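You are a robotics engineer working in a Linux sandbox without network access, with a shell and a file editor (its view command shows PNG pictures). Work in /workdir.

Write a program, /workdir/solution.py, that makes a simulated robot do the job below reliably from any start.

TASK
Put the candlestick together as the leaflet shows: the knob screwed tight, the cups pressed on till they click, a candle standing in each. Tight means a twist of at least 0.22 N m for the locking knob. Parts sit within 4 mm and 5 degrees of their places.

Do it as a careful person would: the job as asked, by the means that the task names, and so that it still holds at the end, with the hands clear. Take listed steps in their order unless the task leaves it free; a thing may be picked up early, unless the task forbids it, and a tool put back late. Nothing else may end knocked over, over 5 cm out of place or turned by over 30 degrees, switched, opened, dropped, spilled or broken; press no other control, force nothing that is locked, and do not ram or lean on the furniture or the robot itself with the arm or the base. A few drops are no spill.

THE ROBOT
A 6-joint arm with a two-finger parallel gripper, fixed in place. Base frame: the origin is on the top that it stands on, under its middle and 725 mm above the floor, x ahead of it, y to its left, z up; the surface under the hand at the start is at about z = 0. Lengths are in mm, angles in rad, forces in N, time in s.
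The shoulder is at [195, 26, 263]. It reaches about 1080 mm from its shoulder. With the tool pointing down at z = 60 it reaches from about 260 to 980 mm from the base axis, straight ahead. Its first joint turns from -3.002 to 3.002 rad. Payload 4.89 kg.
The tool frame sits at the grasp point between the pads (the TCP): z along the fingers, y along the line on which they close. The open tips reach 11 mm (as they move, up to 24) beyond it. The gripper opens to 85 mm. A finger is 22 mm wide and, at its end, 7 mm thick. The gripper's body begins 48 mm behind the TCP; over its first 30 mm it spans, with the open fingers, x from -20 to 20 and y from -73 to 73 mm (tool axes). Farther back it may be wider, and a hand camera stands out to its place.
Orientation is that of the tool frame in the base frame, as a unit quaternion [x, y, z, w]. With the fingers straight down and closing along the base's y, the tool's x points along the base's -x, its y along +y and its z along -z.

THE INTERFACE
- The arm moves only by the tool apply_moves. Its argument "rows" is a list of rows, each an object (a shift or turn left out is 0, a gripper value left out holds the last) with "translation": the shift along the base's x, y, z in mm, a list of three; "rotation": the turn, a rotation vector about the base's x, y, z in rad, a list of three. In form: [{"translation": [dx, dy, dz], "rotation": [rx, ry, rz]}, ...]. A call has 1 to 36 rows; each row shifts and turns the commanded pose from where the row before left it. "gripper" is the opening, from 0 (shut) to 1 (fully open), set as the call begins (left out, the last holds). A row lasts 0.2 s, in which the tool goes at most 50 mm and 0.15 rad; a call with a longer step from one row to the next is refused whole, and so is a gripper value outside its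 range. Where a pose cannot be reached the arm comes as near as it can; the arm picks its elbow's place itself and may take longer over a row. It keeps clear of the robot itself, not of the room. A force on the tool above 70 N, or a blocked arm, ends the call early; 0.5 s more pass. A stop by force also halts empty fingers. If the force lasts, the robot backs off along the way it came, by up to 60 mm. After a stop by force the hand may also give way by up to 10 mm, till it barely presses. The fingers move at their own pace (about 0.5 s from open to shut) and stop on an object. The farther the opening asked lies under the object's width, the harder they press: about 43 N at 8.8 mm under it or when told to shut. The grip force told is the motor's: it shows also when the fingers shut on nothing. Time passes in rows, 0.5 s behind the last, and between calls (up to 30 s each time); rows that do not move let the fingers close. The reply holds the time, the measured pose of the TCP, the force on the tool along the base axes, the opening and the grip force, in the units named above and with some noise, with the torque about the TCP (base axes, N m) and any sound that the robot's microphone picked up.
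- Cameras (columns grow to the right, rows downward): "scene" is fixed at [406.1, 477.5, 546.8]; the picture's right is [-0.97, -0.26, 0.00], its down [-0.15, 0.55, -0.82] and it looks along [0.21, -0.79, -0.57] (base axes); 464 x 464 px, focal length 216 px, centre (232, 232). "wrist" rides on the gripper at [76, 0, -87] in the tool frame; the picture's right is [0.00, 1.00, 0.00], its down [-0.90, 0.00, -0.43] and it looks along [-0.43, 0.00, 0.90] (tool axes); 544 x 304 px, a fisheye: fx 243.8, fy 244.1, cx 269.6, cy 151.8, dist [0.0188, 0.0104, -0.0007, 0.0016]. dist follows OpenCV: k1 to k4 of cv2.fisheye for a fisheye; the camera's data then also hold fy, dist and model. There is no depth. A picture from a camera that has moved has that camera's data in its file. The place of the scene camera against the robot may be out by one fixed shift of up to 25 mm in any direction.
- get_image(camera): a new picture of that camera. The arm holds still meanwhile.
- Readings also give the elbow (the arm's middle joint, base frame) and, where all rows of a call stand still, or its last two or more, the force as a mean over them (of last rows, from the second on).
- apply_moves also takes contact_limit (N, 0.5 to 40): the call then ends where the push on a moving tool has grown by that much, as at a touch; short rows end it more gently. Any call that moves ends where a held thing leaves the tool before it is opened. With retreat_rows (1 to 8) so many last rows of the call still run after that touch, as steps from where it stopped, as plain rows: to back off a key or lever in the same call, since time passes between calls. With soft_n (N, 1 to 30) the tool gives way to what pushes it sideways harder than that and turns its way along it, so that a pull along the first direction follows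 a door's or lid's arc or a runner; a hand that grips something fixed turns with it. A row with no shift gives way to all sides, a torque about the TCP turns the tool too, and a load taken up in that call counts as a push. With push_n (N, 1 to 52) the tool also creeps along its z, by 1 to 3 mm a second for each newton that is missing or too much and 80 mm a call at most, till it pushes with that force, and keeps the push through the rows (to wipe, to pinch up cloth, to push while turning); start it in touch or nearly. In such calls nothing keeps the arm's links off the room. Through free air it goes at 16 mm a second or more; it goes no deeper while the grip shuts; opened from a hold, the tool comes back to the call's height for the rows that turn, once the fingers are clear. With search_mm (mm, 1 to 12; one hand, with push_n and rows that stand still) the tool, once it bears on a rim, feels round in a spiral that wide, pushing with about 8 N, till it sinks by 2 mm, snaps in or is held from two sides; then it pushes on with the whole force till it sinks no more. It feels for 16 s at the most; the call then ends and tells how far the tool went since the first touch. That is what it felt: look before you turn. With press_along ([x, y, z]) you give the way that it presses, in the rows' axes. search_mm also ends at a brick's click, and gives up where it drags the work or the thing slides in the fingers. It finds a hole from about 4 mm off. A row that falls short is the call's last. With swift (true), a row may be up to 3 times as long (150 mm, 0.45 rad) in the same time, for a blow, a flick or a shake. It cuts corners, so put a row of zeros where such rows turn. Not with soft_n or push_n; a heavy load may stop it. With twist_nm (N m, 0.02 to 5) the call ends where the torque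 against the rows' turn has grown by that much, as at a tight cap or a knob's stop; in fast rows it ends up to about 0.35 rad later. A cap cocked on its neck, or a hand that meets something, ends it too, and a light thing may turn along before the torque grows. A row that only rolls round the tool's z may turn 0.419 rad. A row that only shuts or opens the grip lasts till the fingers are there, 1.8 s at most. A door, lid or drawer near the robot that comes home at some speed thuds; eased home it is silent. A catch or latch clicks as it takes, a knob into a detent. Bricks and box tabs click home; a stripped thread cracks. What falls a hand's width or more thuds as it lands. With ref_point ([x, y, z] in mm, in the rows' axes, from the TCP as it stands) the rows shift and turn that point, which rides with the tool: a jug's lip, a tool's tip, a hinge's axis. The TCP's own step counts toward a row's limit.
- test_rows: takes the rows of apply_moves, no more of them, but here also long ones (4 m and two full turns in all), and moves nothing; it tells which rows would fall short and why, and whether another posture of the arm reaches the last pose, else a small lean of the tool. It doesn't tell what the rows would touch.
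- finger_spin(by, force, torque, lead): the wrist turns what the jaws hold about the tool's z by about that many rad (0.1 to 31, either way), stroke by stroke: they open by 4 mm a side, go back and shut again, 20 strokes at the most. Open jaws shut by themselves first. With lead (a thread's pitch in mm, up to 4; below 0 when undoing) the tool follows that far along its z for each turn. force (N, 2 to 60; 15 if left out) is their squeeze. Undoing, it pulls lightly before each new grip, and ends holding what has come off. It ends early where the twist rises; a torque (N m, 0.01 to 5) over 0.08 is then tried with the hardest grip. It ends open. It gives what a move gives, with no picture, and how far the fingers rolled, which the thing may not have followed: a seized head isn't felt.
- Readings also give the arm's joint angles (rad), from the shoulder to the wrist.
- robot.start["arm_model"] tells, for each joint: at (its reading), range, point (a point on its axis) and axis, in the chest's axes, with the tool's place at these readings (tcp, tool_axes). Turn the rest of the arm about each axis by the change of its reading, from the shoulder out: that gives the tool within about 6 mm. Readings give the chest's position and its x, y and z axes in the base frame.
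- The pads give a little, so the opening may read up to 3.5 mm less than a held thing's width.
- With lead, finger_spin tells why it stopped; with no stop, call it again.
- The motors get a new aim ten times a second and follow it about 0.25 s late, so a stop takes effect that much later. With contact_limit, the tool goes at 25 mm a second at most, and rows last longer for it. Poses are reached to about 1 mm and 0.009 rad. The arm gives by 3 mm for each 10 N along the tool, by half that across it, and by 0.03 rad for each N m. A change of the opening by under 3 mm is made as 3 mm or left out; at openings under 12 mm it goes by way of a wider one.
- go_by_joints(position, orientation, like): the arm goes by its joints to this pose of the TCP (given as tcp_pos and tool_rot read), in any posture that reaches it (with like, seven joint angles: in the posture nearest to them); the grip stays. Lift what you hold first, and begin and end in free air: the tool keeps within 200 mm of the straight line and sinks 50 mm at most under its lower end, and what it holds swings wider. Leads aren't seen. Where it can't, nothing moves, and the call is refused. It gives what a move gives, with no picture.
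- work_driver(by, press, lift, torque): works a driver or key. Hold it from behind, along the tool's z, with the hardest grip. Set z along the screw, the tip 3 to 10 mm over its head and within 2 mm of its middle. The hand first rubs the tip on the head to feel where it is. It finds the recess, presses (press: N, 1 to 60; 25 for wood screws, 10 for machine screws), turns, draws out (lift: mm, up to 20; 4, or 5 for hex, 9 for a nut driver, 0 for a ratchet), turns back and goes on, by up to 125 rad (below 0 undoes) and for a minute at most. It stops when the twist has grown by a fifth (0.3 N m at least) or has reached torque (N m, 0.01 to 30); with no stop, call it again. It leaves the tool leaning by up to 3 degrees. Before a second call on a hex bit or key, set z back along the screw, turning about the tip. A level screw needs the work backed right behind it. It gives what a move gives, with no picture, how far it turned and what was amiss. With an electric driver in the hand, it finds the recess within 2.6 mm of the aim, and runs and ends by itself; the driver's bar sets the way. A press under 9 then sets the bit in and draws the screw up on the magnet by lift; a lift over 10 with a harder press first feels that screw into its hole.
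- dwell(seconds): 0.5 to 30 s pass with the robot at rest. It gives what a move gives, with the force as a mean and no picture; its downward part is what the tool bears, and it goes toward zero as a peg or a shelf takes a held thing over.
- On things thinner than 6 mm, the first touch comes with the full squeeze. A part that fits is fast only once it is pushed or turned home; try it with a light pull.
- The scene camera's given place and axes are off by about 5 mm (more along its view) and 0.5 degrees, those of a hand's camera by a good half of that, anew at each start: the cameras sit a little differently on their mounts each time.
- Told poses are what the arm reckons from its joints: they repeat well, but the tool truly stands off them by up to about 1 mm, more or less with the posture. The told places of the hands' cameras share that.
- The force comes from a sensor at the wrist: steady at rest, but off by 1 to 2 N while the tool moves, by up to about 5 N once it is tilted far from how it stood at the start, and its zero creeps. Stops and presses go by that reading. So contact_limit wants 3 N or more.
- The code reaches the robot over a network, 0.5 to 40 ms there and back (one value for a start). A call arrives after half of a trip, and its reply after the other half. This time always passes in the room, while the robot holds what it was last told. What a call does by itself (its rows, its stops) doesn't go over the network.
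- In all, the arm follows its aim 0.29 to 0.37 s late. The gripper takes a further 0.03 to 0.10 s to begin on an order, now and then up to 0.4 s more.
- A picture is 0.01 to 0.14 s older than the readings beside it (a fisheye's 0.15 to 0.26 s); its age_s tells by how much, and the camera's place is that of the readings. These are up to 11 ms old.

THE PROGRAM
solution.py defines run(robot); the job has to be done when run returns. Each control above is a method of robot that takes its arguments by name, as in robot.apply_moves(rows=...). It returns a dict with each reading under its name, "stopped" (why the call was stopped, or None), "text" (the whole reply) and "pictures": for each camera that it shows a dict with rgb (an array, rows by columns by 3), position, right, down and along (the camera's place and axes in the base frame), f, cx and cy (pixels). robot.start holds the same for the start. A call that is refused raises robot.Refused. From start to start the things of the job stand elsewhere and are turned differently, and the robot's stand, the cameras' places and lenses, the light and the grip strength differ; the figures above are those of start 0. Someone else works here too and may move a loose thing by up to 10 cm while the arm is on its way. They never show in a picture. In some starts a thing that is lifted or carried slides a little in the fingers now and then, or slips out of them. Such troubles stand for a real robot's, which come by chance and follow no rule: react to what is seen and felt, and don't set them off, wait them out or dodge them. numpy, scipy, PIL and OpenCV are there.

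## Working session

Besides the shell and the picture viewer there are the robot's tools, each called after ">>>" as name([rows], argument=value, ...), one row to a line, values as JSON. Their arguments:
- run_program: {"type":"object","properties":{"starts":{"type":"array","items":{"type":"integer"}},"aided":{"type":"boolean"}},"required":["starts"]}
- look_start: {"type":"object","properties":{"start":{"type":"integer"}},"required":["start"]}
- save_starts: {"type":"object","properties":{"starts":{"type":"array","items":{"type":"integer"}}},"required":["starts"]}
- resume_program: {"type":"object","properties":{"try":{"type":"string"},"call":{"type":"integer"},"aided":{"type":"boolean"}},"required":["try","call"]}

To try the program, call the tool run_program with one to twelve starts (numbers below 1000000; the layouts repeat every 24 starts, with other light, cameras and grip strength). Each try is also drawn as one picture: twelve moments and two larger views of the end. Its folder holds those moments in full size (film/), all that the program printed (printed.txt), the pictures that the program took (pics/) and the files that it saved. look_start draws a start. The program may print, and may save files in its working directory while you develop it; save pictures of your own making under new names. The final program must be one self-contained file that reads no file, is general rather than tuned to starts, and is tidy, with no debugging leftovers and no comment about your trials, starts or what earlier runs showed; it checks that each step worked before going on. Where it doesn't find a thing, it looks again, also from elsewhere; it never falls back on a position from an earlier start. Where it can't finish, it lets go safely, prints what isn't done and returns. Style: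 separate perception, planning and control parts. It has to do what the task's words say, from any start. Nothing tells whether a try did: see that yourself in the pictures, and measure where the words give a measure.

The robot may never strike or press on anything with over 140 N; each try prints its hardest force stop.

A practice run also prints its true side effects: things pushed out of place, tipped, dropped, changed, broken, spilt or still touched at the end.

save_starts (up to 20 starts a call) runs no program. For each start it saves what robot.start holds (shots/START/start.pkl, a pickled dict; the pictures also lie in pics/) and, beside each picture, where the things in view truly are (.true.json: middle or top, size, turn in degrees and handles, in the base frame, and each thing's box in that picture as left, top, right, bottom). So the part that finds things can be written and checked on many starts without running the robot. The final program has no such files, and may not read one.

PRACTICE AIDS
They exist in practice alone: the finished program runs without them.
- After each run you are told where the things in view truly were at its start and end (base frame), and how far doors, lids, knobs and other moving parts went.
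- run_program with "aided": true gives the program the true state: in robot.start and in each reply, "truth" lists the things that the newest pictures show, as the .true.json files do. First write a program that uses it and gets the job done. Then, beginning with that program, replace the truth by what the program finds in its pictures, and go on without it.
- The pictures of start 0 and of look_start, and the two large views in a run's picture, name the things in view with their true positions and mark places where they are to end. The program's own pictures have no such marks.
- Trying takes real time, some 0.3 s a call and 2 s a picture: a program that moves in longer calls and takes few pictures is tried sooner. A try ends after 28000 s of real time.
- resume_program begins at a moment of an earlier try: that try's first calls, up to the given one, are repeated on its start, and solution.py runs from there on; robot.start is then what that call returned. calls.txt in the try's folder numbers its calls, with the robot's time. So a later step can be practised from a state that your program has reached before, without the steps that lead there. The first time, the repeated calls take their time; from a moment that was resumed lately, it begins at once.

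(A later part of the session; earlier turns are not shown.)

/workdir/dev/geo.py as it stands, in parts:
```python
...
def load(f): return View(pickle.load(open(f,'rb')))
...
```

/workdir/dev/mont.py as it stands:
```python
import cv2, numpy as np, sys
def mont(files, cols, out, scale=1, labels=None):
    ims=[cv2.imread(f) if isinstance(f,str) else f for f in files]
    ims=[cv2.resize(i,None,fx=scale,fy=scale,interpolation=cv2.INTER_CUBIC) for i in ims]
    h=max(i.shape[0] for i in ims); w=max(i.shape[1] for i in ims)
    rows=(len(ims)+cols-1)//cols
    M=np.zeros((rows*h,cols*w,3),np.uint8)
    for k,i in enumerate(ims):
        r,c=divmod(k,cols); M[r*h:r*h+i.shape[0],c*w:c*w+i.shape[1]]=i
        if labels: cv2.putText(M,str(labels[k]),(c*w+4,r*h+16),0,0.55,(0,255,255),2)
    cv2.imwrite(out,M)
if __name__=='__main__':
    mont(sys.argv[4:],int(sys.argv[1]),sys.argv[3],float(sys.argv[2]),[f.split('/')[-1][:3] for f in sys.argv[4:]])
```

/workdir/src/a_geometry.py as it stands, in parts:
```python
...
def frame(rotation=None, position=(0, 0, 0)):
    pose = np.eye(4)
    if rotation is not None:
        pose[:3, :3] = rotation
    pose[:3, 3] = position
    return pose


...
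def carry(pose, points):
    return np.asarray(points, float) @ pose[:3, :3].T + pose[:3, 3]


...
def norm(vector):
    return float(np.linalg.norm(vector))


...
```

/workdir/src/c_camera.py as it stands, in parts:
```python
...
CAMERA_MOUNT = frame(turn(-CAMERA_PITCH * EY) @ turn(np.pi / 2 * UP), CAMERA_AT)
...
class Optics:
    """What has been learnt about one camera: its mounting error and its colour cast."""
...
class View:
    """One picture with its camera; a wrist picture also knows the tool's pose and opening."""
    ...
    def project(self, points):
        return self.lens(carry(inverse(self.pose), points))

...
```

```bash
cd /workdir; cat dev/x1.py; echo ------; cat dev/x3.py; echo -----; cat dev/t1.py dev/lg.sh dev/vw.py; ls shots/0 shots/0/pics; cat shots/0/pics/*scene.true.json | head -c 3000
```

```text
def viewpoint(target,heading,lean,dist):
    R=pointing_down(heading,lean); cam=frame(R)@CAMERA_MOUNT
    return frame(R,np.array(target)-dist*cam[:3,2]-cam[:3,3])
def over(hand,goal,z=190):
    a=hand.aim.copy(); a[2,3]=max(z,a[2,3]); b=goal.copy(); b[2,3]=max(z,goal[2,3])
    h0=bearing(-a[:3,0]); h1=bearing(-b[:3,0]); q0=bearing(a[:3,3]-[60,0,0])-.3; q1=bearing(b[:3,3]-[60,0,0])-.3
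    hm=((q0+wrap(h0-q0))+(q1+wrap(h1-q1)))/2
    return a,frame(pointing_down(hm),(a[:3,3]+b[:3,3])/2),b,goal
def d6(a,b):
    d=inverse(a)@b; return np.r_[d[:3,3],np.degrees(turn_vector(d[:3,:3]))]
def run(robot):
    r=Spy(robot); hand=Hand(r); say=r.say
    T0=r.truth
    t=r.things('foot')[0]
    hand.move(*over(hand,viewpoint(np.r_[t['centre'][:2],90],0,0,170)),settle=2); hand.look(); t=r.things('foot')[0]
    foot=upright(*t['centre'][:2],0,deg(t['yaw'])); V=[]
    for h,l in ((0,0),(-2.2,0.3),(1.8,-0.3),(0,0.5)):
        hand.move(*over(hand,viewpoint(foot[:3,3]+[0,0,90],h,l,160),140),settle=2); V.append(hand.look())
    f=fit_shape(FOOT,foot,V,[5,5,1,0,0,.1],windows=(6,4,3,2,1.5,1.5),calibrate=True); foot=f.pose
    say('foot',f.share,foot[:3,3],hand.optics.error[:3,3],turn_vector(hand.optics.error[:3,:3]))
    for k,t in enumerate([t for t in T0 if t['name']=='candlestick arm']):
        yaw=deg(t['yaw']); P=upright(*t['centre'][:2],ARM_IN_RACK,yaw)@frame(None,(-65,0,0))
        rack=(Block(120,170,22),upright(*t['centre'][:2],0,yaw))
        G=frame(pointing_down(0),(45,0,94.5))
        hand.move(*over(hand,shifted(P@G,60*UP)),settle=2,opening=28); v=hand.look()
        f=fit_shape(ARM,P,[v],[3,3,.2,.01,0,.1],[rack],axes=P[:3,:3]); say('arm',f.share,d6(P,f.pose)); P=f.pose
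        hand.move(P@G,step=25,settle=1); hand.grip(0); v=hand.look()
        H=inverse(v.tool)@P
        f=fit_shape(ARM,P,[v],[1,1,.2,.01,0,.02],[rack],axes=P[:3,:3]); say('gripped',f.share,d6(P,f.pose)); H=inverse(v.tool)@f.pose; say('H',d6(inverse(G),H))
        slot=foot@upright(0,0,0,k*np.pi/2)
        hand.move(*over(hand,shifted(slot@inverse(H),48*UP)),settle=2)
        for it in range(3):
            v=hand.look()
            f=fit_shape(FOOT,foot,[v],[2,2,.1,0,0,.03],[(ARM,v.tool@H)]); say('foot',f.share,d6(foot,f.pose)); foot=f.pose
            f=fit_shape(ARM,v.tool@H,[v],[1,.5,.5,.01,.01,.01],axes=slot[:3,:3],pivot=(45,0,90)); H2=inverse(v.tool)@f.pose; say('held',f.share,f.count,d6(H,H2))
            slot=foot@upright(0,0,0,k*np.pi/2)
            err=d6(slot@frame(None,(24,0,70+48)),v.tool@H2@frame(None,(24,0,70))); say('err',err)
            if it==2 or np.abs(err[:2]).max()<0.2: break
            goal=shifted(slot@inverse(H2),48*UP)
            hand.move(goal@inverse(v.tool)@hand.aim,settle=2)
        ok=hand.move(shifted(hand.aim,-52*UP),step=5,contact_limit=6,settle=0)
        v=hand.look(); say('end',d6(slot,v.tool@H2))
        hand.grip(28); hand.move(shifted(hand.aim,60*UP),settle=2); v=hand.look()
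        f=fit_shape(ARM,slot,[v],[2,2,2,.05,.05,.05],[(FOOT,foot)],axes=slot[:3,:3]); say('placed',f.share,d6(slot,f.pose),[x for x in r.things('arm') if x['centre'][2]>60])
    t=[t for t in T0 if 'knob' in t['name']][0]; P=upright(*t['centre'][:2])
    hand.move(*over(hand,frame(pointing_down(0),P[:3,3]+[0,0,80])),settle=2,opening=55); v=hand.look()
    f=fit_shape(KNOB,P,[v],[3,3,0,0,0,0]); P=f.pose; say('knob',f.share,P[:3,3])
    hand.move(frame(pointing_down(0),P[:3,3]+[0,0,36]),settle=1); hand.grip(20); v=hand.look()
    f=fit_shape(KNOB,P,[v],[2,2,.2,0,0,0]); H=inverse(v.tool)@f.pose; say('knob',f.share,d6(P,f.pose),H[:3,3])
    hand.move(*over(hand,frame(pointing_down(0),foot[:3,3]+[0,0,36+125])),settle=2); v=hand.look()
    f=fit_shape(KNOB,v.tool@H,[v],[1,1,1,0.02,0.02,0]); say('knob',f.share,d6(v.tool@H,f.pose),f.pose[:3,3]-foot[:3,3])
    hand.move(shifted(hand.aim,-25*UP),step=3,contact_limit=6); hand.look()
    for k in range(3):
        hand.call('finger_spin',by=12,force=20,torque=0.3,lead=1.25); hand.look(); say(r.things('knob'))
------
def run(robot):
    r=Spy(robot); hand=Hand(r); say=r.say
    hand.optics.error=frame(turn([-0.0008,-0.0034,0.0017]),[0.65,-0.08,-3.6])
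    hand.call('apply_moves',rows=[STILL]*2,push_n=12,search_mm=2)
    hand.grip(28); hand.move(shifted(hand.aim,60*UP),settle=2); v=hand.look()
    foot=fit_shape(FOOT,upright(524.3,-44.9,0,deg(2)),[v],[2,2,.1,0,0,.03]).pose
    P=upright(568.3,-295.15)
    hand.move(*over(hand,frame(pointing_down(0),P[:3,3]+[0,0,36])),settle=1,opening=55); hand.grip(20); v=hand.look()
    f=fit_shape(KNOB,P,[v],[2,2,.2,0,0,0]); H=inverse(v.tool)@f.pose; say('knob',f.share,d6(P,f.pose),H[:3,3])
    hand.move(*over(hand,frame(pointing_down(2.2),foot[:3,3]+[0,0,36+120])),settle=0)
    hand.move(shifted(hand.aim,-15*UP),step=5,contact_limit=6)
    for k in range(9):
        rows=[dict(translation=[0,0,-1.25*0.41/6.283],rotation=[0,0,-0.41])]*12
        hand.call('apply_moves',rows=rows,twist_nm=0.08)
        say(hand.reading['joint angles'],hand.reading['force'],hand.reading['torque'],hand.reading['tcp_pos'])
        stop=hand.reading['stopped']
        hand.grip(44)
        if stop: break
        hand.call('apply_moves',rows=[dict(rotation=[0,0,0.41])]*12)
        if k%3==0: hand.look(); say(r.things('knob'),r.things('foot'))
        hand.grip(20)
    hand.look(); say(r.things('knob'),r.things('foot'))
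    hand.call('finger_spin',by=6,force=20,torque=0.3,lead=1.25); hand.look(); say(r.things('knob'),r.things('foot'))
    hand.move(shifted(hand.aim,60*UP),settle=2,opening=60); v=hand.look()
    foot=fit_shape(FOOT,foot,[v],[2,2,.1,0,0,.03],[(KNOB,shifted(foot,102*UP))]).pose
    cups=[(650,-321),(196,-440),(219,-139)]
    for k,c in enumerate(cups[:2]):
        P=upright(*c); h=0 if k==0 else -1.2
        hand.move(*over(hand,frame(pointing_down(h),P[:3,3]+[0,0,80])),settle=2,opening=45); v=hand.look()
        f=fit_shape(CUP,P,[v],[3,3,0,0,0,0]); P=f.pose; say('cup',f.share,P[:3,3])
        hand.move(frame(pointing_down(h),P[:3,3]+[0,0,40.5]),settle=1); hand.grip(14); v=hand.look()
        f=fit_shape(CUP,P,[v],[2,2,.2,0,0,0]); H=inverse(v.tool)@f.pose; say('cup',f.share,d6(P,f.pose),H[:3,3])
        slot=foot@upright(0,0,0,k*np.pi/2); peg=carry(slot,[110,0,114])
        hand.move(*over(hand,frame(pointing_down(0.7),peg+[0,0,40+32]),210),settle=2); v=hand.look()
        f=fit_shape(CUP,v.tool@H,[v],[1,1,1,0.02,0.02,0]); say('cup',f.share,d6(v.tool@H,f.pose)); cup=f.pose
        f=fit_shape(ARM,slot,[v],[1,1,.5,.02,.02,.03],[(CUP,cup),(FOOT,foot),(KNOB,shifted(foot,102*UP))],axes=slot[:3,:3],pivot=(24,0,80)); peg=carry(f.pose,[110,0,114]); say('arm',f.share,d6(slot,f.pose),peg)
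        hand.move(shifted(hand.aim,peg+4*UP-cup[:3,3]))
        hand.move(shifted(hand.aim,-18*UP),step=3,contact_limit=4)
        if k==0:
            for n in (6,10,14,18,24):
                hand.call('apply_moves',rows=[STILL]*5,push_n=n); v=hand.look(); say(r.things('foot'),[t for t in r.things('cup') if t['centre'][2]>60])
                if 'click' in hand.reading['text']: break
        else:
            hand.call('apply_moves',rows=[STILL]*2,push_n=22,search_mm=2)
        v=hand.look(); say('end',(v.tool@H)[:3,3]-peg)
        hand.grip(45); hand.move(shifted(hand.aim,50*UP),settle=2); v=hand.look()
        f=fit_shape(CUP,frame(None,peg-12*UP),[v],[2,2,2,0.02,0.02,0]); say('cup on',f.share,f.pose[:3,3]-peg,[t for t in r.things('cup') if t['centre'][2]>60]); cup=f.pose
    P=upright(417,-347,6); h=deg(-6); rack=(Block(200,60,28),upright(342,-340,0,h))
    hand.move(*over(hand,frame(pointing_down(h+np.pi-0.7),P[:3,3]+[0,0,135]),210),settle=2,opening=45); v=hand.look()
    f=fit_shape(CANDLE,P,[v],[3,3,0,0.02,0.02,0],[rack]); P=f.pose; say('candle',f.share,P[:3,3])
    hand.move(frame(hand.aim[:3,:3],P[:3,3]+[0,0,66]),settle=1); hand.grip(8); v=hand.look()
    f=fit_shape(CANDLE,P,[v],[2,2,.2,0.02,0.02,0],[rack]); H=inverse(v.tool)@f.pose; say('candle',f.share,d6(P,f.pose),H[:3,3])
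    hand.move(*over(hand,frame(pointing_down(0.7),cup[:3,3]+[0,0,35+66+35]),260),settle=2); v=hand.look()
    f=fit_shape(CANDLE,v.tool@H,[v],[1,1,1,0.03,0.03,0]); say('candle',f.share,d6(v.tool@H,f.pose)); c=f.pose
    f=fit_shape(CUP,cup,[v],[2,2,.3,0.01,0.01,0],[(CANDLE,c)]); say('cup',f.share,d6(cup,f.pose)); cup=f.pose
    hand.move(shifted(hand.aim,cup[:3,3]+39*UP-c[:3,3]))
    hand.move(shifted(hand.aim,-30*UP),step=5,contact_limit=4); v=hand.look(); say('end',(v.tool@inverse(v.tool)@v.tool@H)[:3,3]-cup[:3,3])
    hand.call('apply_moves',rows=[STILL]*2,push_n=10,search_mm=2); v=hand.look(); say('end',(v.tool@H)[:3,3]-cup[:3,3])
    hand.grip(45); hand.move(shifted(hand.aim,70*UP),settle=2); v=hand.look(); say([t for t in r.things('candle') if t['centre'][2]>100])
-----
import sys,pickle,time
exec(''.join(open(f'/workdir/src/{n}.py').read() for n in ('a_geometry','b_shapes','c_camera')))
sys.path.insert(0,'/workdir/dev')
from mont import mont
np.set_printoptions(precision=2,suppress=True,linewidth=200)
def overlay(v,items,others=(),h=60,size=440,c=None):
    c=v.project(carry(items[0][1],items[0][0].middle)) if c is None else c
    x0,y0=int(c[0])-h,int(c[1])-h; sc=size/(2*h)
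    im=cv2.warpAffine(v.rgb[...,::-1].copy(),np.array([[sc,0,-x0*sc],[0,sc,-y0*sc]]),(size,size),flags=cv2.INTER_CUBIC)
    for shape,pose in items:
        e=Edges(v,shape,pose,others)
        for u,o in zip((e.pixels-[x0,y0])*sc,e.outline): cv2.circle(im,(int(u[0]*16),int(u[1]*16)),18,(0,255,0) if o else (255,0,255),-1,cv2.LINE_AA,4)
    return im[::-1,::-1].copy()
if __name__=='__main__':
    D='/workdir/runs/007_start9/'; O=Optics()
    L=lambda n:View(pickle.load(open(D+n+'.pkl','rb')),O,85)
    V=[L(f'foot{k:02d}') for k in range(14)]
    for ks in ((1,3,5,8),(1,5,11),(0,3,6),(0,2,4,6,7,9),range(14)):
        O.error=np.eye(4); t=time.time()
        f=fit_shape(FOOT,upright(496,-87,0,deg(4)),[V[k] for k in ks],[5,5,1,0,0,.1],windows=(6,4,3,2,1.5,1.5),calibrate=True)
        print(ks,f.pose[:3,3],np.degrees(bearing(f.pose[:3,0])),f.share,f.count,O.error[:3,3],turn_vector(O.error[:3,:3])*100,time.time()-t)
    ims=[overlay(V[3],[(FOOT,f.pose)],h=110)]
    V=[L(f'arm{k}') for k in range(9)]
    P=upright(779,-256,ARM_IN_RACK,deg(-125))@frame(None,(-65,0,0))
    f=fit_shape(ARM,P,V,[3,3,1,.02,.02,.1]); print(f.share,carry(f.pose,[65,0,0]),np.degrees(turn_vector(f.pose[:3,:3])))
    ims+=[overlay(V[k],[(ARM,f.pose)],h=100) for k in (0,7,4)]
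    for n,S,P in (('cup',CUP,upright(650,-321)),('knob',KNOB,upright(569,-295)),('candle',CANDLE,upright(417,-347,6))):
        V=[L(f'{n}{k}') for k in range(6)]
        f=fit_shape(S,P,V,[3,3,1,.02,.02,0]); print(f.share,f.pose[:3,3],np.degrees(turn_vector(f.pose[:3,:3])))
        for v in V: g=fit_shape(S,P,[v],[3,3,0,0,0,0]); print('  ',round(g.share,2),g.pose[:2,3]-f.pose[:2,3],end='')
        print()
        ims+=[overlay(V[k],[(S,f.pose)],h=45 if n!='candle' else 70) for k in ((0,) if n!='candle' else (0,5))]
    mont(ims,4,'/workdir/view/a.png')
#!/bin/bash
D=$(ls -d /workdir/runs/${1}* | tail -1)
cat $D/log.txt | sed "s/apply_moves/mv/; s/stopped=None//; s/the force on the tool changed by as much as was asked; the commanded pose now lies on the row's line, as far along as the tool got/touch/g; s/mean force: /mf/" | grep -v 'picture wrist' | grep -v -E "mv [0-9]+ \{\} p.*(g=[-0-9.]+ *(mf\[[^]]*\])?)$" | cut -c1-${2:-330}
import sys,pickle,glob,cv2,numpy as np
sys.path.insert(0,'/workdir/dev')
from mont import mont
# usage: vw.py run cols scale x0 y0 x1 y1 n...
run=glob.glob(f'/workdir/runs/{sys.argv[1]}*')[0]; cols,sc=int(sys.argv[2]),float(sys.argv[3]); x0,y0,x1,y1=map(int,sys.argv[4:8])
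mont([np.ascontiguousarray(pickle.load(open(f'{run}/v{int(n):03d}.pkl','rb'))['rgb'][y0:y1,x0:x1,::-1][::-1,::-1]) for n in sys.argv[8:]],cols,'/workdir/view/a.png',sc,sys.argv[8:])
shots/0:
pics
start.pkl

shots/0/pics:
000_scene.json
000_scene.png
000_scene.true.json
000_wrist.json
000_wrist.png
000_wrist.true.json
{"time_s": 0.0, "things": [{"name": "candlestick foot", "centre": [384.0, -146.0, 57.0], "size": [144.0, 144.0, 115.0], "yaw": 83.0, "tilt": 0, "foot_top_z": [0.0, 115.0], "box": [266, 233, 306, 275]}, {"name": "candlestick arm", "centre": [282.0, 136.0, 40.0], "size": [109.0, 10.0, 56.0], "yaw": 55.0, "tilt": 0, "foot_top_z": [12.0, 68.0], "box": [308, 313, 336, 347]}, {"name": "taper candle", "centre": [624.0, -105.0, 54.0], "size": [20.0, 20.0, 96.0], "yaw": -22.0, "tilt": 0, "foot_top_z": [6.0, 102.0], "box": [217, 233, 223, 253]}, {"name": "candlestick arm", "centre": [316.0, 112.0, 40.0], "size": [109.0, 10.0, 56.0], "yaw": 55.0, "tilt": 0, "foot_top_z": [12.0, 68.0], "box": [293, 302, 321, 334]}, {"name": "taper candle", "centre": [670.0, -124.0, 54.0], "size": [20.0, 20.0, 96.0], "yaw": -22.0, "tilt": 0, "foot_top_z": [6.0, 102.0], "box": [207, 230, 213, 248]}, {"name": "candlestick arm", "centre": [351.0, 88.0, 40.0], "size": [109.0, 10.0, 56.0], "yaw": 55.0, "tilt": 0, "foot_top_z": [12.0, 68.0], "box": [280, 293, 308, 322]}, {"name": "taper candle", "centre": [717.0, -143.0, 54.0], "size": [20.0, 20.0, 96.0], "yaw": -22.0, "tilt": 0, "foot_top_z": [6.0, 102.0], "box": [197, 225, 204, 243]}, {"name": "candlestick arm", "centre": [385.0, 63.0, 40.0], "size": [109.0, 10.0, 56.0], "yaw": 55.0, "tilt": 0, "foot_top_z": [12.0, 68.0], "box": [268, 284, 296, 312]}, {"name": "taper candle", "centre": [763.0, -162.0, 54.0], "size": [20.0, 20.0, 96.0], "yaw":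 -22.0, "tilt": 0, "foot_top_z": [6.0, 102.0], "box": [188, 221, 195, 238]}, {"name": "candle cup", "centre": [618.0, -3.0, 18.0], "size": [40.0, 40.0, 35.0], "yaw": 161.0, "tilt": 0, "foot_top_z": [0.0, 35.0], "box": [207, 266, 219, 278]}, {"name": "candle cup", "centre": [562.0, -307.0, 18.0], "size": [40.0, 40.0, 35.0], "yaw": -136.0, "tilt": 0, "foot_top_z": [0.0, 35.0], "box": [243, 222, 252, 231]}, {"name": "candle cup", "centre": [786.0, -326.0, 18.0], "size": [40.0, 40.0, 35.0], "yaw": -59.0, "tilt": 0, "foot_top_z": [0.0, 35.0], "box": [198, 213, 206, 222]}, {"name": "candle cup", "centre": [614.0, -366.0, 18.0], "size": [40.0, 40.0, 35.0], "yaw": 138.0, "tilt": 0, "foot_top_z": [0.0, 35.0], "box": [235, 214, 243, 222]}, {"name": "locking knob", "centre": [473.0, -273.0, 20.0], "size": [46.0, 46.0, 39.0], "yaw": 139.0, "tilt": 0, "foot_top_z": [0.0, 39.0], "box": [261, 228, 271, 240]}]}
```

View /workdir/start0/pics/000_scene.png

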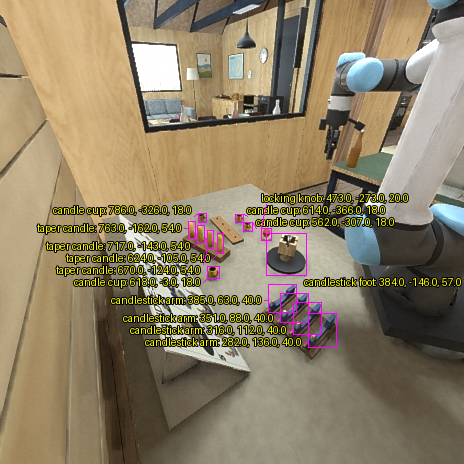

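```bash
cd /workdir; cat > dev/lay.py <<'E'
import json,pickle,numpy as np
def layout(s):
    T={}
    for c in ('scene','wrist'):
        for t in json.load(open(f'/workdir/shots/{s}/pics/000_{c}.true.json'))['things']:
            T[(t['name'],tuple(t['centre']))]=t
    return list(T.values())
if __name__=='__main__':
  for s in range(24):
    T=layout(s); st=pickle.load(open(f'shots/{s}/start.pkl','rb'))
    g=lambda n:[t for t in T if n in t['name']]
    f=lambda L:' '.join(f"({t['centre'][0]:.0f},{t['centre'][1]:.0f})"+(f"T{t['tilt']}" if t['tilt']>3 else '') for t in L)
    m=lambda L:(f"{len(L)}@({np.mean([t['centre'][0] for t in L]):.0f},{np.mean([t['centre'][1] for t in L]):.0f})y{L[0]['yaw']:.0f}" if L else '-')
    print(s,'tcp',[round(x) for x in st['tcp_pos']],'F',f(g('foot')),'A',m(g(' arm')),'C',m(g('taper')),'K',f(g('knob')),'cups',f(g('cup')),'cam',np.round(st['pictures']['scene']['position']).astype(int).tolist(), {t['name'] for t in T}-{'candlestick foot','candlestick arm','taper candle','candle cup','locking knob'} or '')
E
python dev/lay.py; cat dev/mont.py
```

```text
0 tcp [283, -443, 318] F (384,-146) A 4@(334,100)y55 C 4@(694,-134)y-22 K (473,-273) cups (618,-3) (562,-307) (786,-326) (614,-366) cam [406, 478, 547] 
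1 tcp [351, -270, 320] F (267,-587) A 4@(244,-790)y176 C 4@(142,-312)y116 K (108,-953) cups (321,-244)T107 (167,-142) (378,-231) (390,-301) (274,-332) cam [393, -643, 696] {'candle holder', 'cup holder'}
2 tcp [398, -222, 325] F (530,-298) A 4@(786,-193)y-120 C 4@(311,-326)y171 K (695,-428) cups (168,-428) (578,-131) (453,-160) (298,-422) (290,-215) cam [68, -492, 542] {'candle holder', 'cup holder'}
3 tcp [218, -497, 271] F (361,-387) A 4@(344,-145)y2 C 4@(373,-644)y-71 K (202,-351) cups (171,-676) (241,-690) (181,-519) (180,-772) (262,-656) cam [395, -497, 535] {'candle holder', 'cup holder'}
4 tcp [413, -158, 260] F (290,-300) A 4@(354,-75)y-18 C 4@(353,-533)y-90 K (129,-449) cups (305,-480)T92 (426,-664) (87,-360) (197,-726) cam [61, -638, 540] {'leaflet', 'arm holder'}
5 tcp [163, -555, 364] F (292,-449) A 4@(293,-194)y-6 C 4@(377,-656)y-92 K (330,-5) cups (272,-765) (98,-570) (118,-468) (189,-821)T51 (233,-692) cam [396, -645, 695] {'candle holder', 'cup holder'}
6 tcp [475, -38, 328] F (599,138) A 4@(746,314)y-12 C 4@(416,-104)y-147 K (477,236) cups (317,71)T108 (236,-143) (430,117) (432,-240) cam [232, 630, 706] {'leaflet', 'candle holder'}
7 tcp [600, -203, 340] F (327,-365) A 4@(344,-150)y-16 C 4@(403,-624)y-89 K (155,-391) cups (107,-605) (89,-348) (184,-758) (370,-764) cam [66, -640, 541] {'leaflet', 'arm holder'}
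8 tcp [549, -145, 324] F (606,-289) A 4@(802,-265)y-116 C 4@(361,-371)y163 K (449,-97) cups (460,-181) (138,-258) (540,-410) (536,-156) (290,-215) cam [399, 475, 550] {'arm holder', 'cup holder'}
9 tcp [581, 62, 319] F (525,-45) A 4@(831,-292)y-125 C 4@(342,-340)y174 K (569,-295) cups (650,-321) (219,-139) (119,-298) (196,-440) cam [404, -632, 701] 
10 tcp [446, -136, 345] F (310,-170) A 4@(382,161)y33 C 4@(726,-185)y-48 K (253,245) cups (719,-358)T67 (624,-211)T51 (557,-163) (751,-83) (624,-272) cam [232, -480, 547] {'candle holder', 'cup holder'}
11 tcp [461, 31, 286] F (550,-272) A 4@(754,-216)y-114 C 4@(356,-315)y-170 K (462,-42) cups (335,-105) (578,-386) (535,-155) (242,-414) (290,-215) cam [69, -639, 705] {'cup holder'}
12 tcp [449, -245, 275] F (197,-582) A 4@(227,-812)y166 C 4@(180,-298)y82 K (351,-464) cups (366,-264) (82,-242) (188,-135) (346,-387) (286,-306) cam [222, -640, 697] {'candle holder', 'cup holder'}
13 tcp [514, -279, 322] F (533,-2) A 4@(297,141)y19 C 4@(752,-206)y-20 K (456,199) cups (606,-336) (411,-192) (486,-218) (579,-149) (646,-269) cam [222, 477, 706] {'candle holder', 'cup holder'}
14 tcp [86, -453, 308] F (150,-425) A 4@(341,-200)y-11 C 4@(345,-578)y-104 K (204,-298) cups (248,-820) (132,-705) (196,-549) (182,-818) (213,-656) cam [388, -639, 539] {'candle holder', 'cup holder'}
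15 tcp [435, -52, 301] F (554,-349) A 4@(790,-305)y-110 C 4@(183,-347)y178 K (536,-182) cups (420,-193) (92,-450) (253,-188) (382,-351) (240,-265) cam [227, -634, 700] {'cup holder'}
16 tcp [388, -200, 327] F (312,-255) A 4@(416,-57)y3 C 4@(387,-544)y-106 K (154,-250) cups (226,-722) (214,-419) (446,-400) (149,-557) cam [61, -492, 698] {'leaflet', 'arm holder'}
17 tcp [411, -471, 332] F (220,-399) A 4@(301,-182)y-35 C 4@(314,-685)y-100 K (40,-459) cups (416,-588) (242,-517) (76,-531) (112,-741) cam [67, -496, 540] {'leaflet', 'candle holder'}
18 tcp [475, -232, 320] F (521,-259) A 4@(748,-408)y-70 C 4@(240,-395)y180 K (519,-402) cups (244,-473) (255,-323) (384,-225) (380,-454) (240,-265) cam [404, -635, 699] {'candle holder', 'cup holder'}
19 tcp [336, -304, 313] F (532,-257) A 4@(814,-180)y-52 C 4@(282,-369)y-161 K (504,-68) cups (512,-136) (176,-206) (112,-281) (457,-397) (300,-228) cam [402, -633, 700] {'candle holder', 'cup holder'}
20 tcp [299, -536, 355] F (605,-97) A 4@(812,-190)y-102 C 4@(314,-354)y163 K (539,-233) cups (146,-361) (525,-303) (145,-277) (462,-297) cam [400, -495, 695] {'leaflet', 'candle holder'}
21 tcp [-34, -560, 285] F (347,-346) A 4@(359,-72)y17 C 4@(353,-622)y-82 K (207,-196) cups (461,-740) (125,-299) (491,-656) (177,-480) (174,-589) cam [58, -500, 696] {'cup holder'}
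22 tcp [222, -454, 363] F (617,-121) A 4@(810,-367)y-93 C 4@(286,-384)y164 K (577,-363) cups (439,-357) (119,-261) (299,-119) (372,-157) (290,-215) cam [402, -631, 702] {'candle holder', 'cup holder'}
23 tcp [471, -304, 316] F (265,-399) A 4@(401,-180)y-29 C 4@(388,-682)y-92 K (299,-521) cups (197,-558) (198,-636) (177,-728) (435,-852) cam [65, -503, 699] {'leaflet', 'arm holder'}
import cv2, numpy as np, sys
def mont(files, cols, out, scale=1, labels=None):
    ims=[cv2.imread(f) if isinstance(f,str) else f for f in files]
    ims=[cv2.resize(i,None,fx=scale,fy=scale,interpolation=cv2.INTER_CUBIC) for i in ims]
    h=max(i.shape[0] for i in ims); w=max(i.shape[1] for i in ims)
    rows=(len(ims)+cols-1)//cols
    M=np.zeros((rows*h,cols*w,3),np.uint8)
    for k,i in enumerate(ims):
        r,c=divmod(k,cols); M[r*h:r*h+i.shape[0],c*w:c*w+i.shape[1]]=i
        if labels: cv2.putText(M,str(labels[k]),(c*w+4,r*h+16),0,0.55,(0,255,255),2)
    cv2.imwrite(out,M)
if __name__=='__main__':
    mont(sys.argv[4:],int(sys.argv[1]),sys.argv[3],float(sys.argv[2]),[f.split('/')[-1][:3] for f in sys.argv[4:]])
```

```bash
cd /workdir; python - <<'E'
import sys,pickle,numpy as np
sys.path.insert(0,'dev')
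from mont import mont
ims=[pickle.load(open(f'shots/{s}/start.pkl','rb'))['pictures']['scene']['rgb'][110:430,30:430,::-1].copy() for s in range(12)]
mont(ims,4,'view/a.png',1.0,[str(s) for s in range(12)])
ims=[pickle.load(open(f'shots/{s}/start.pkl','rb'))['pictures']['scene']['rgb'][110:430,30:430,::-1].copy() for s in range(12,24)]
mont(ims,4,'view/b.png',1.0,[str(s) for s in range(12,24)])
E
```

```text
(no output)
```

View /workdir/view/a.png

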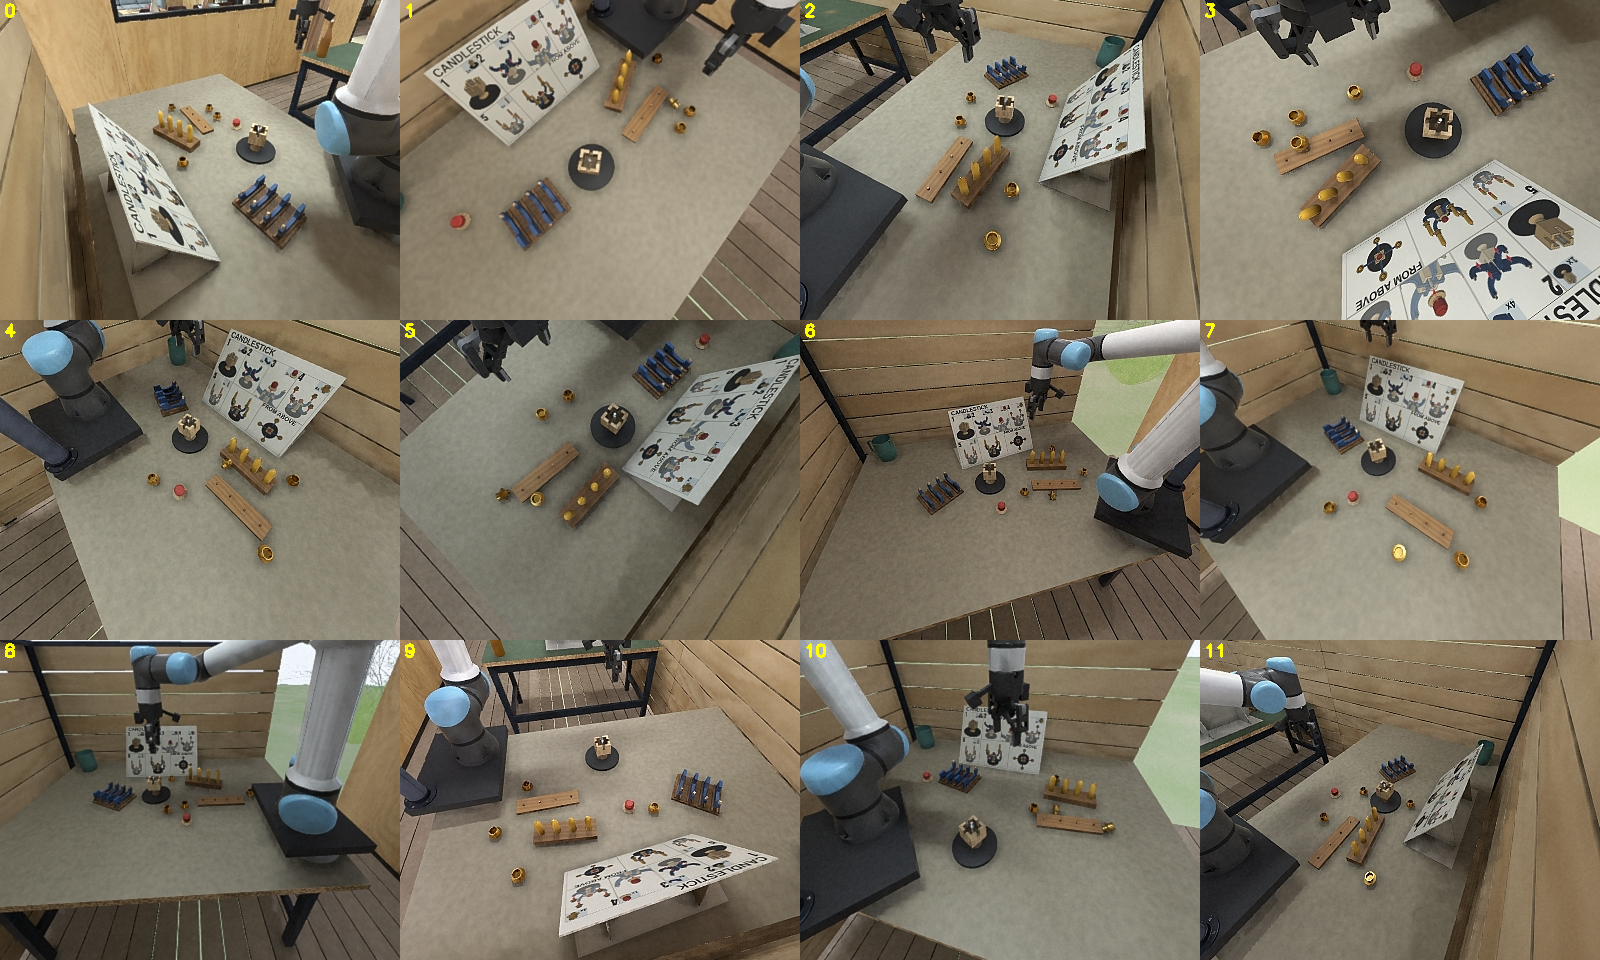

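View /workdir/view/b.png

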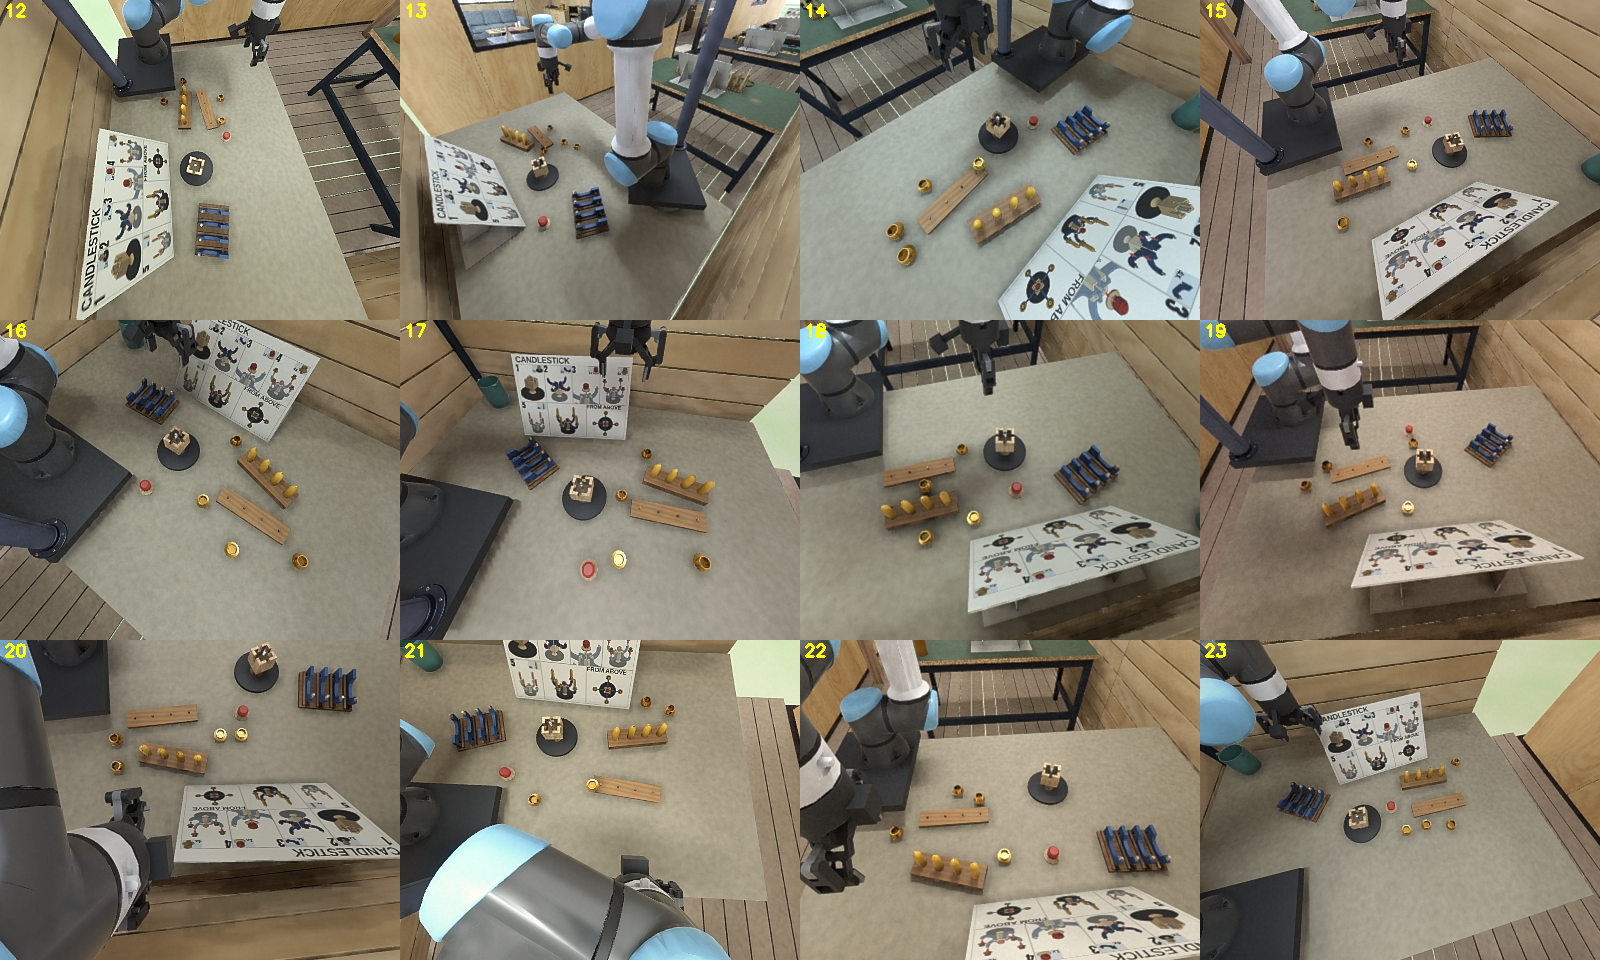

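```bash
cd /workdir; python - <<'E'
import sys; sys.path.insert(0,'dev')
from lay import *
for s in range(24):
    T=layout(s)
    for t in T:
        if t['name']=='candle cup' and (t['tilt']>0 or abs(t['centre'][2]-18)>1): print(s,{k:v for k,v in t.items() if k not in('box','name')})
        if t['name'] in('locking knob','taper candle','candlestick arm','candlestick foot') and t['tilt']>1: print(s,t)
for s in range(24):
    T=layout(s)
    print(s,[(t['name'],t['centre'],t['size'],t['yaw']) for t in T if t['name']=='leaflet']) if any(t['name']=='leaflet' for t in T) else None
import pickle
for s in (0,1,9):
    st=pickle.load(open(f'shots/{s}/start.pkl','rb'))
    print(st['arm_model'] if s==0 else [j['point'] for j in st['arm_model']['joints']] if 'joints' in st['arm_model'] else '')
print(st.keys())
E
```

```text
1 {'centre': [321.0, -244.0, 18.0], 'size': [40.0, 40.0, 35.0], 'yaw': -94.0, 'tilt': 107, 'foot_top_z': [-10.0, 46.0]}
3 {'centre': [241.0, -690.0, 32.0], 'size': [40.0, 40.0, 35.0], 'yaw': 129.0, 'tilt': 0, 'foot_top_z': [14.0, 49.0]}
4 {'centre': [305.0, -480.0, 20.0], 'size': [40.0, 40.0, 35.0], 'yaw': -90.0, 'tilt': 92, 'foot_top_z': [-5.0, 44.0]}
5 {'centre': [189.0, -821.0, 17.0], 'size': [40.0, 40.0, 35.0], 'yaw': 64.0, 'tilt': 51, 'foot_top_z': [-12.0, 46.0]}
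6 {'centre': [317.0, 71.0, 18.0], 'size': [40.0, 40.0, 35.0], 'yaw': 27.0, 'tilt': 108, 'foot_top_z': [-10.0, 47.0]}
10 {'centre': [719.0, -358.0, 19.0], 'size': [40.0, 40.0, 35.0], 'yaw': 95.0, 'tilt': 67, 'foot_top_z': [-13.0, 51.0]}
10 {'centre': [624.0, -211.0, 17.0], 'size': [40.0, 40.0, 35.0], 'yaw': -53.0, 'tilt': 51, 'foot_top_z': [-12.0, 46.0]}
14 {'centre': [196.0, -549.0, 32.0], 'size': [40.0, 40.0, 35.0], 'yaw': -101.0, 'tilt': 0, 'foot_top_z': [14.0, 49.0]}
21 {'centre': [177.0, -480.0, 32.0], 'size': [40.0, 40.0, 35.0], 'yaw': -73.0, 'tilt': 0, 'foot_top_z': [14.0, 49.0]}
4 [('leaflet', [567.0, -375.0, 133.0], [420.0, 193.0, 265.0], -90.0)]
6 [('leaflet', [729.0, -86.0, 133.0], [420.0, 193.0, 265.0], -124.0)]
7 [('leaflet', [572.0, -339.0, 133.0], [420.0, 193.0, 265.0], -89.0)]
16 [('leaflet', [616.0, -288.0, 133.0], [420.0, 193.0, 265.0], -93.0)]
17 [('leaflet', [544.0, -281.0, 133.0], [420.0, 193.0, 265.0], -82.0)]
20 [('leaflet', [540.0, -553.0, 133.0], [420.0, 193.0, 265.0], 175.0)]
23 [('leaflet', [569.0, -518.0, 133.0], [420.0, 193.0, 265.0], -83.0)]
{'at': [-1.37916, 0.01518, 0.0, 1.8888, 1.90485, 1.57115, -1.37881], 'range': [[-2.96706, 2.96706], [-1.65806, 1.95477], [0.0, 0.0], [0.03491, 2.86234], [-1.15192, 4.76475], [-2.96706, 2.96706], [-3.05433, 3.05433]], 'point': [[60.0, 0.0, 0.0], [195.5, 26.3, 0.0], [195.5, 26.3, 0.0], [68.1, -5.0, 425.0], [138.7, -368.6, 296.8], [263.4, -344.5, 296.8], [282.4, -442.7, 196.9]], 'axis': [[0.0, 0.0, 1.0], [0.9817, 0.1905, 0.0], [0.0, 0.0, 0.0], [0.9817, 0.1905, 0.0], [-0.9817, -0.1905, 0.0], [-0.1905, 0.9817, -0.001], [-0.0002, -0.001, -1.0]], 'slides': [False, False, False, False, False, False, False], 'tcp': [282.4, -442.9, 54.9], 'tool_axes': [[-1.0, 0.0002, 0.0002], [0.0002, 1.0, -0.001], [-0.0002, -0.001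, -1.0]]}


dict_keys(['stopped', 'text', 'time', 'tcp_pos', 'tool_rot', 'force', 'torque', 'grip_width', 'grip_force', 'joint angles', 'elbow', 'chest position', 'chest axes', 'pictures', 'arm_model'])
```

```bash
cd /workdir; cat > dev/t2.py <<'E'
import sys,pickle,time
exec(''.join(open(f'/workdir/src/{n}.py').read() for n in ('a_geometry','b_shapes','c_camera')))
sys.path.insert(0,'/workdir/dev')
from mont import mont
ims=[]
def box(im,v,pose,lo,hi,x0,y0,sc,col):
    import itertools
    C=np.array(list(itertools.product(*zip(lo,hi))),float); P=(v.project(carry(pose,C))-[x0,y0]+.5)*sc
    for i in range(8):
        for j in range(i):
            if bin(i^j).count('1')==1: cv2.line(im,tuple(P[i].astype(int)),tuple(P[j].astype(int)),col,1,cv2.LINE_AA)
for s in (3,5,10,16,19,22,1,17):
    st=pickle.load(open(f'shots/{s}/start.pkl','rb')); v=View(st['pictures']['scene'],Optics())
    T=frame(Rotation.from_quat(st['tool_rot']).as_matrix(),st['tcp_pos'])
    c=v.project(carry(T,[20,0,-70])); h=int(216*140/norm(v.eye-carry(T,[0,0,-70]))); x0,y0=int(c[0])-h,int(c[1])-h; sc=400/(2*h)
    im=cv2.warpAffine(v.rgb[...,::-1].copy(),np.array([[sc,0,-x0*sc],[0,sc,-y0*sc]]),(400,400),flags=cv2.INTER_CUBIC)
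    im=(255*(im/255.)**0.6).astype(np.uint8)
    box(im,v,T@CAMERA_MOUNT,(-20,-20,-35),(20,20,0),x0,y0,sc,(0,255,0))
    box(im,v,T,(-20,-73,-78),(20,73,-48),x0,y0,sc,(0,0,255))
    box(im,v,T,(-11,-50,-20),(11,50,11),x0,y0,sc,(255,0,255))
    ims.append(im)
mont(ims,4,'view/a.png')
E
python dev/t2.py
```

```text
(no output)
```

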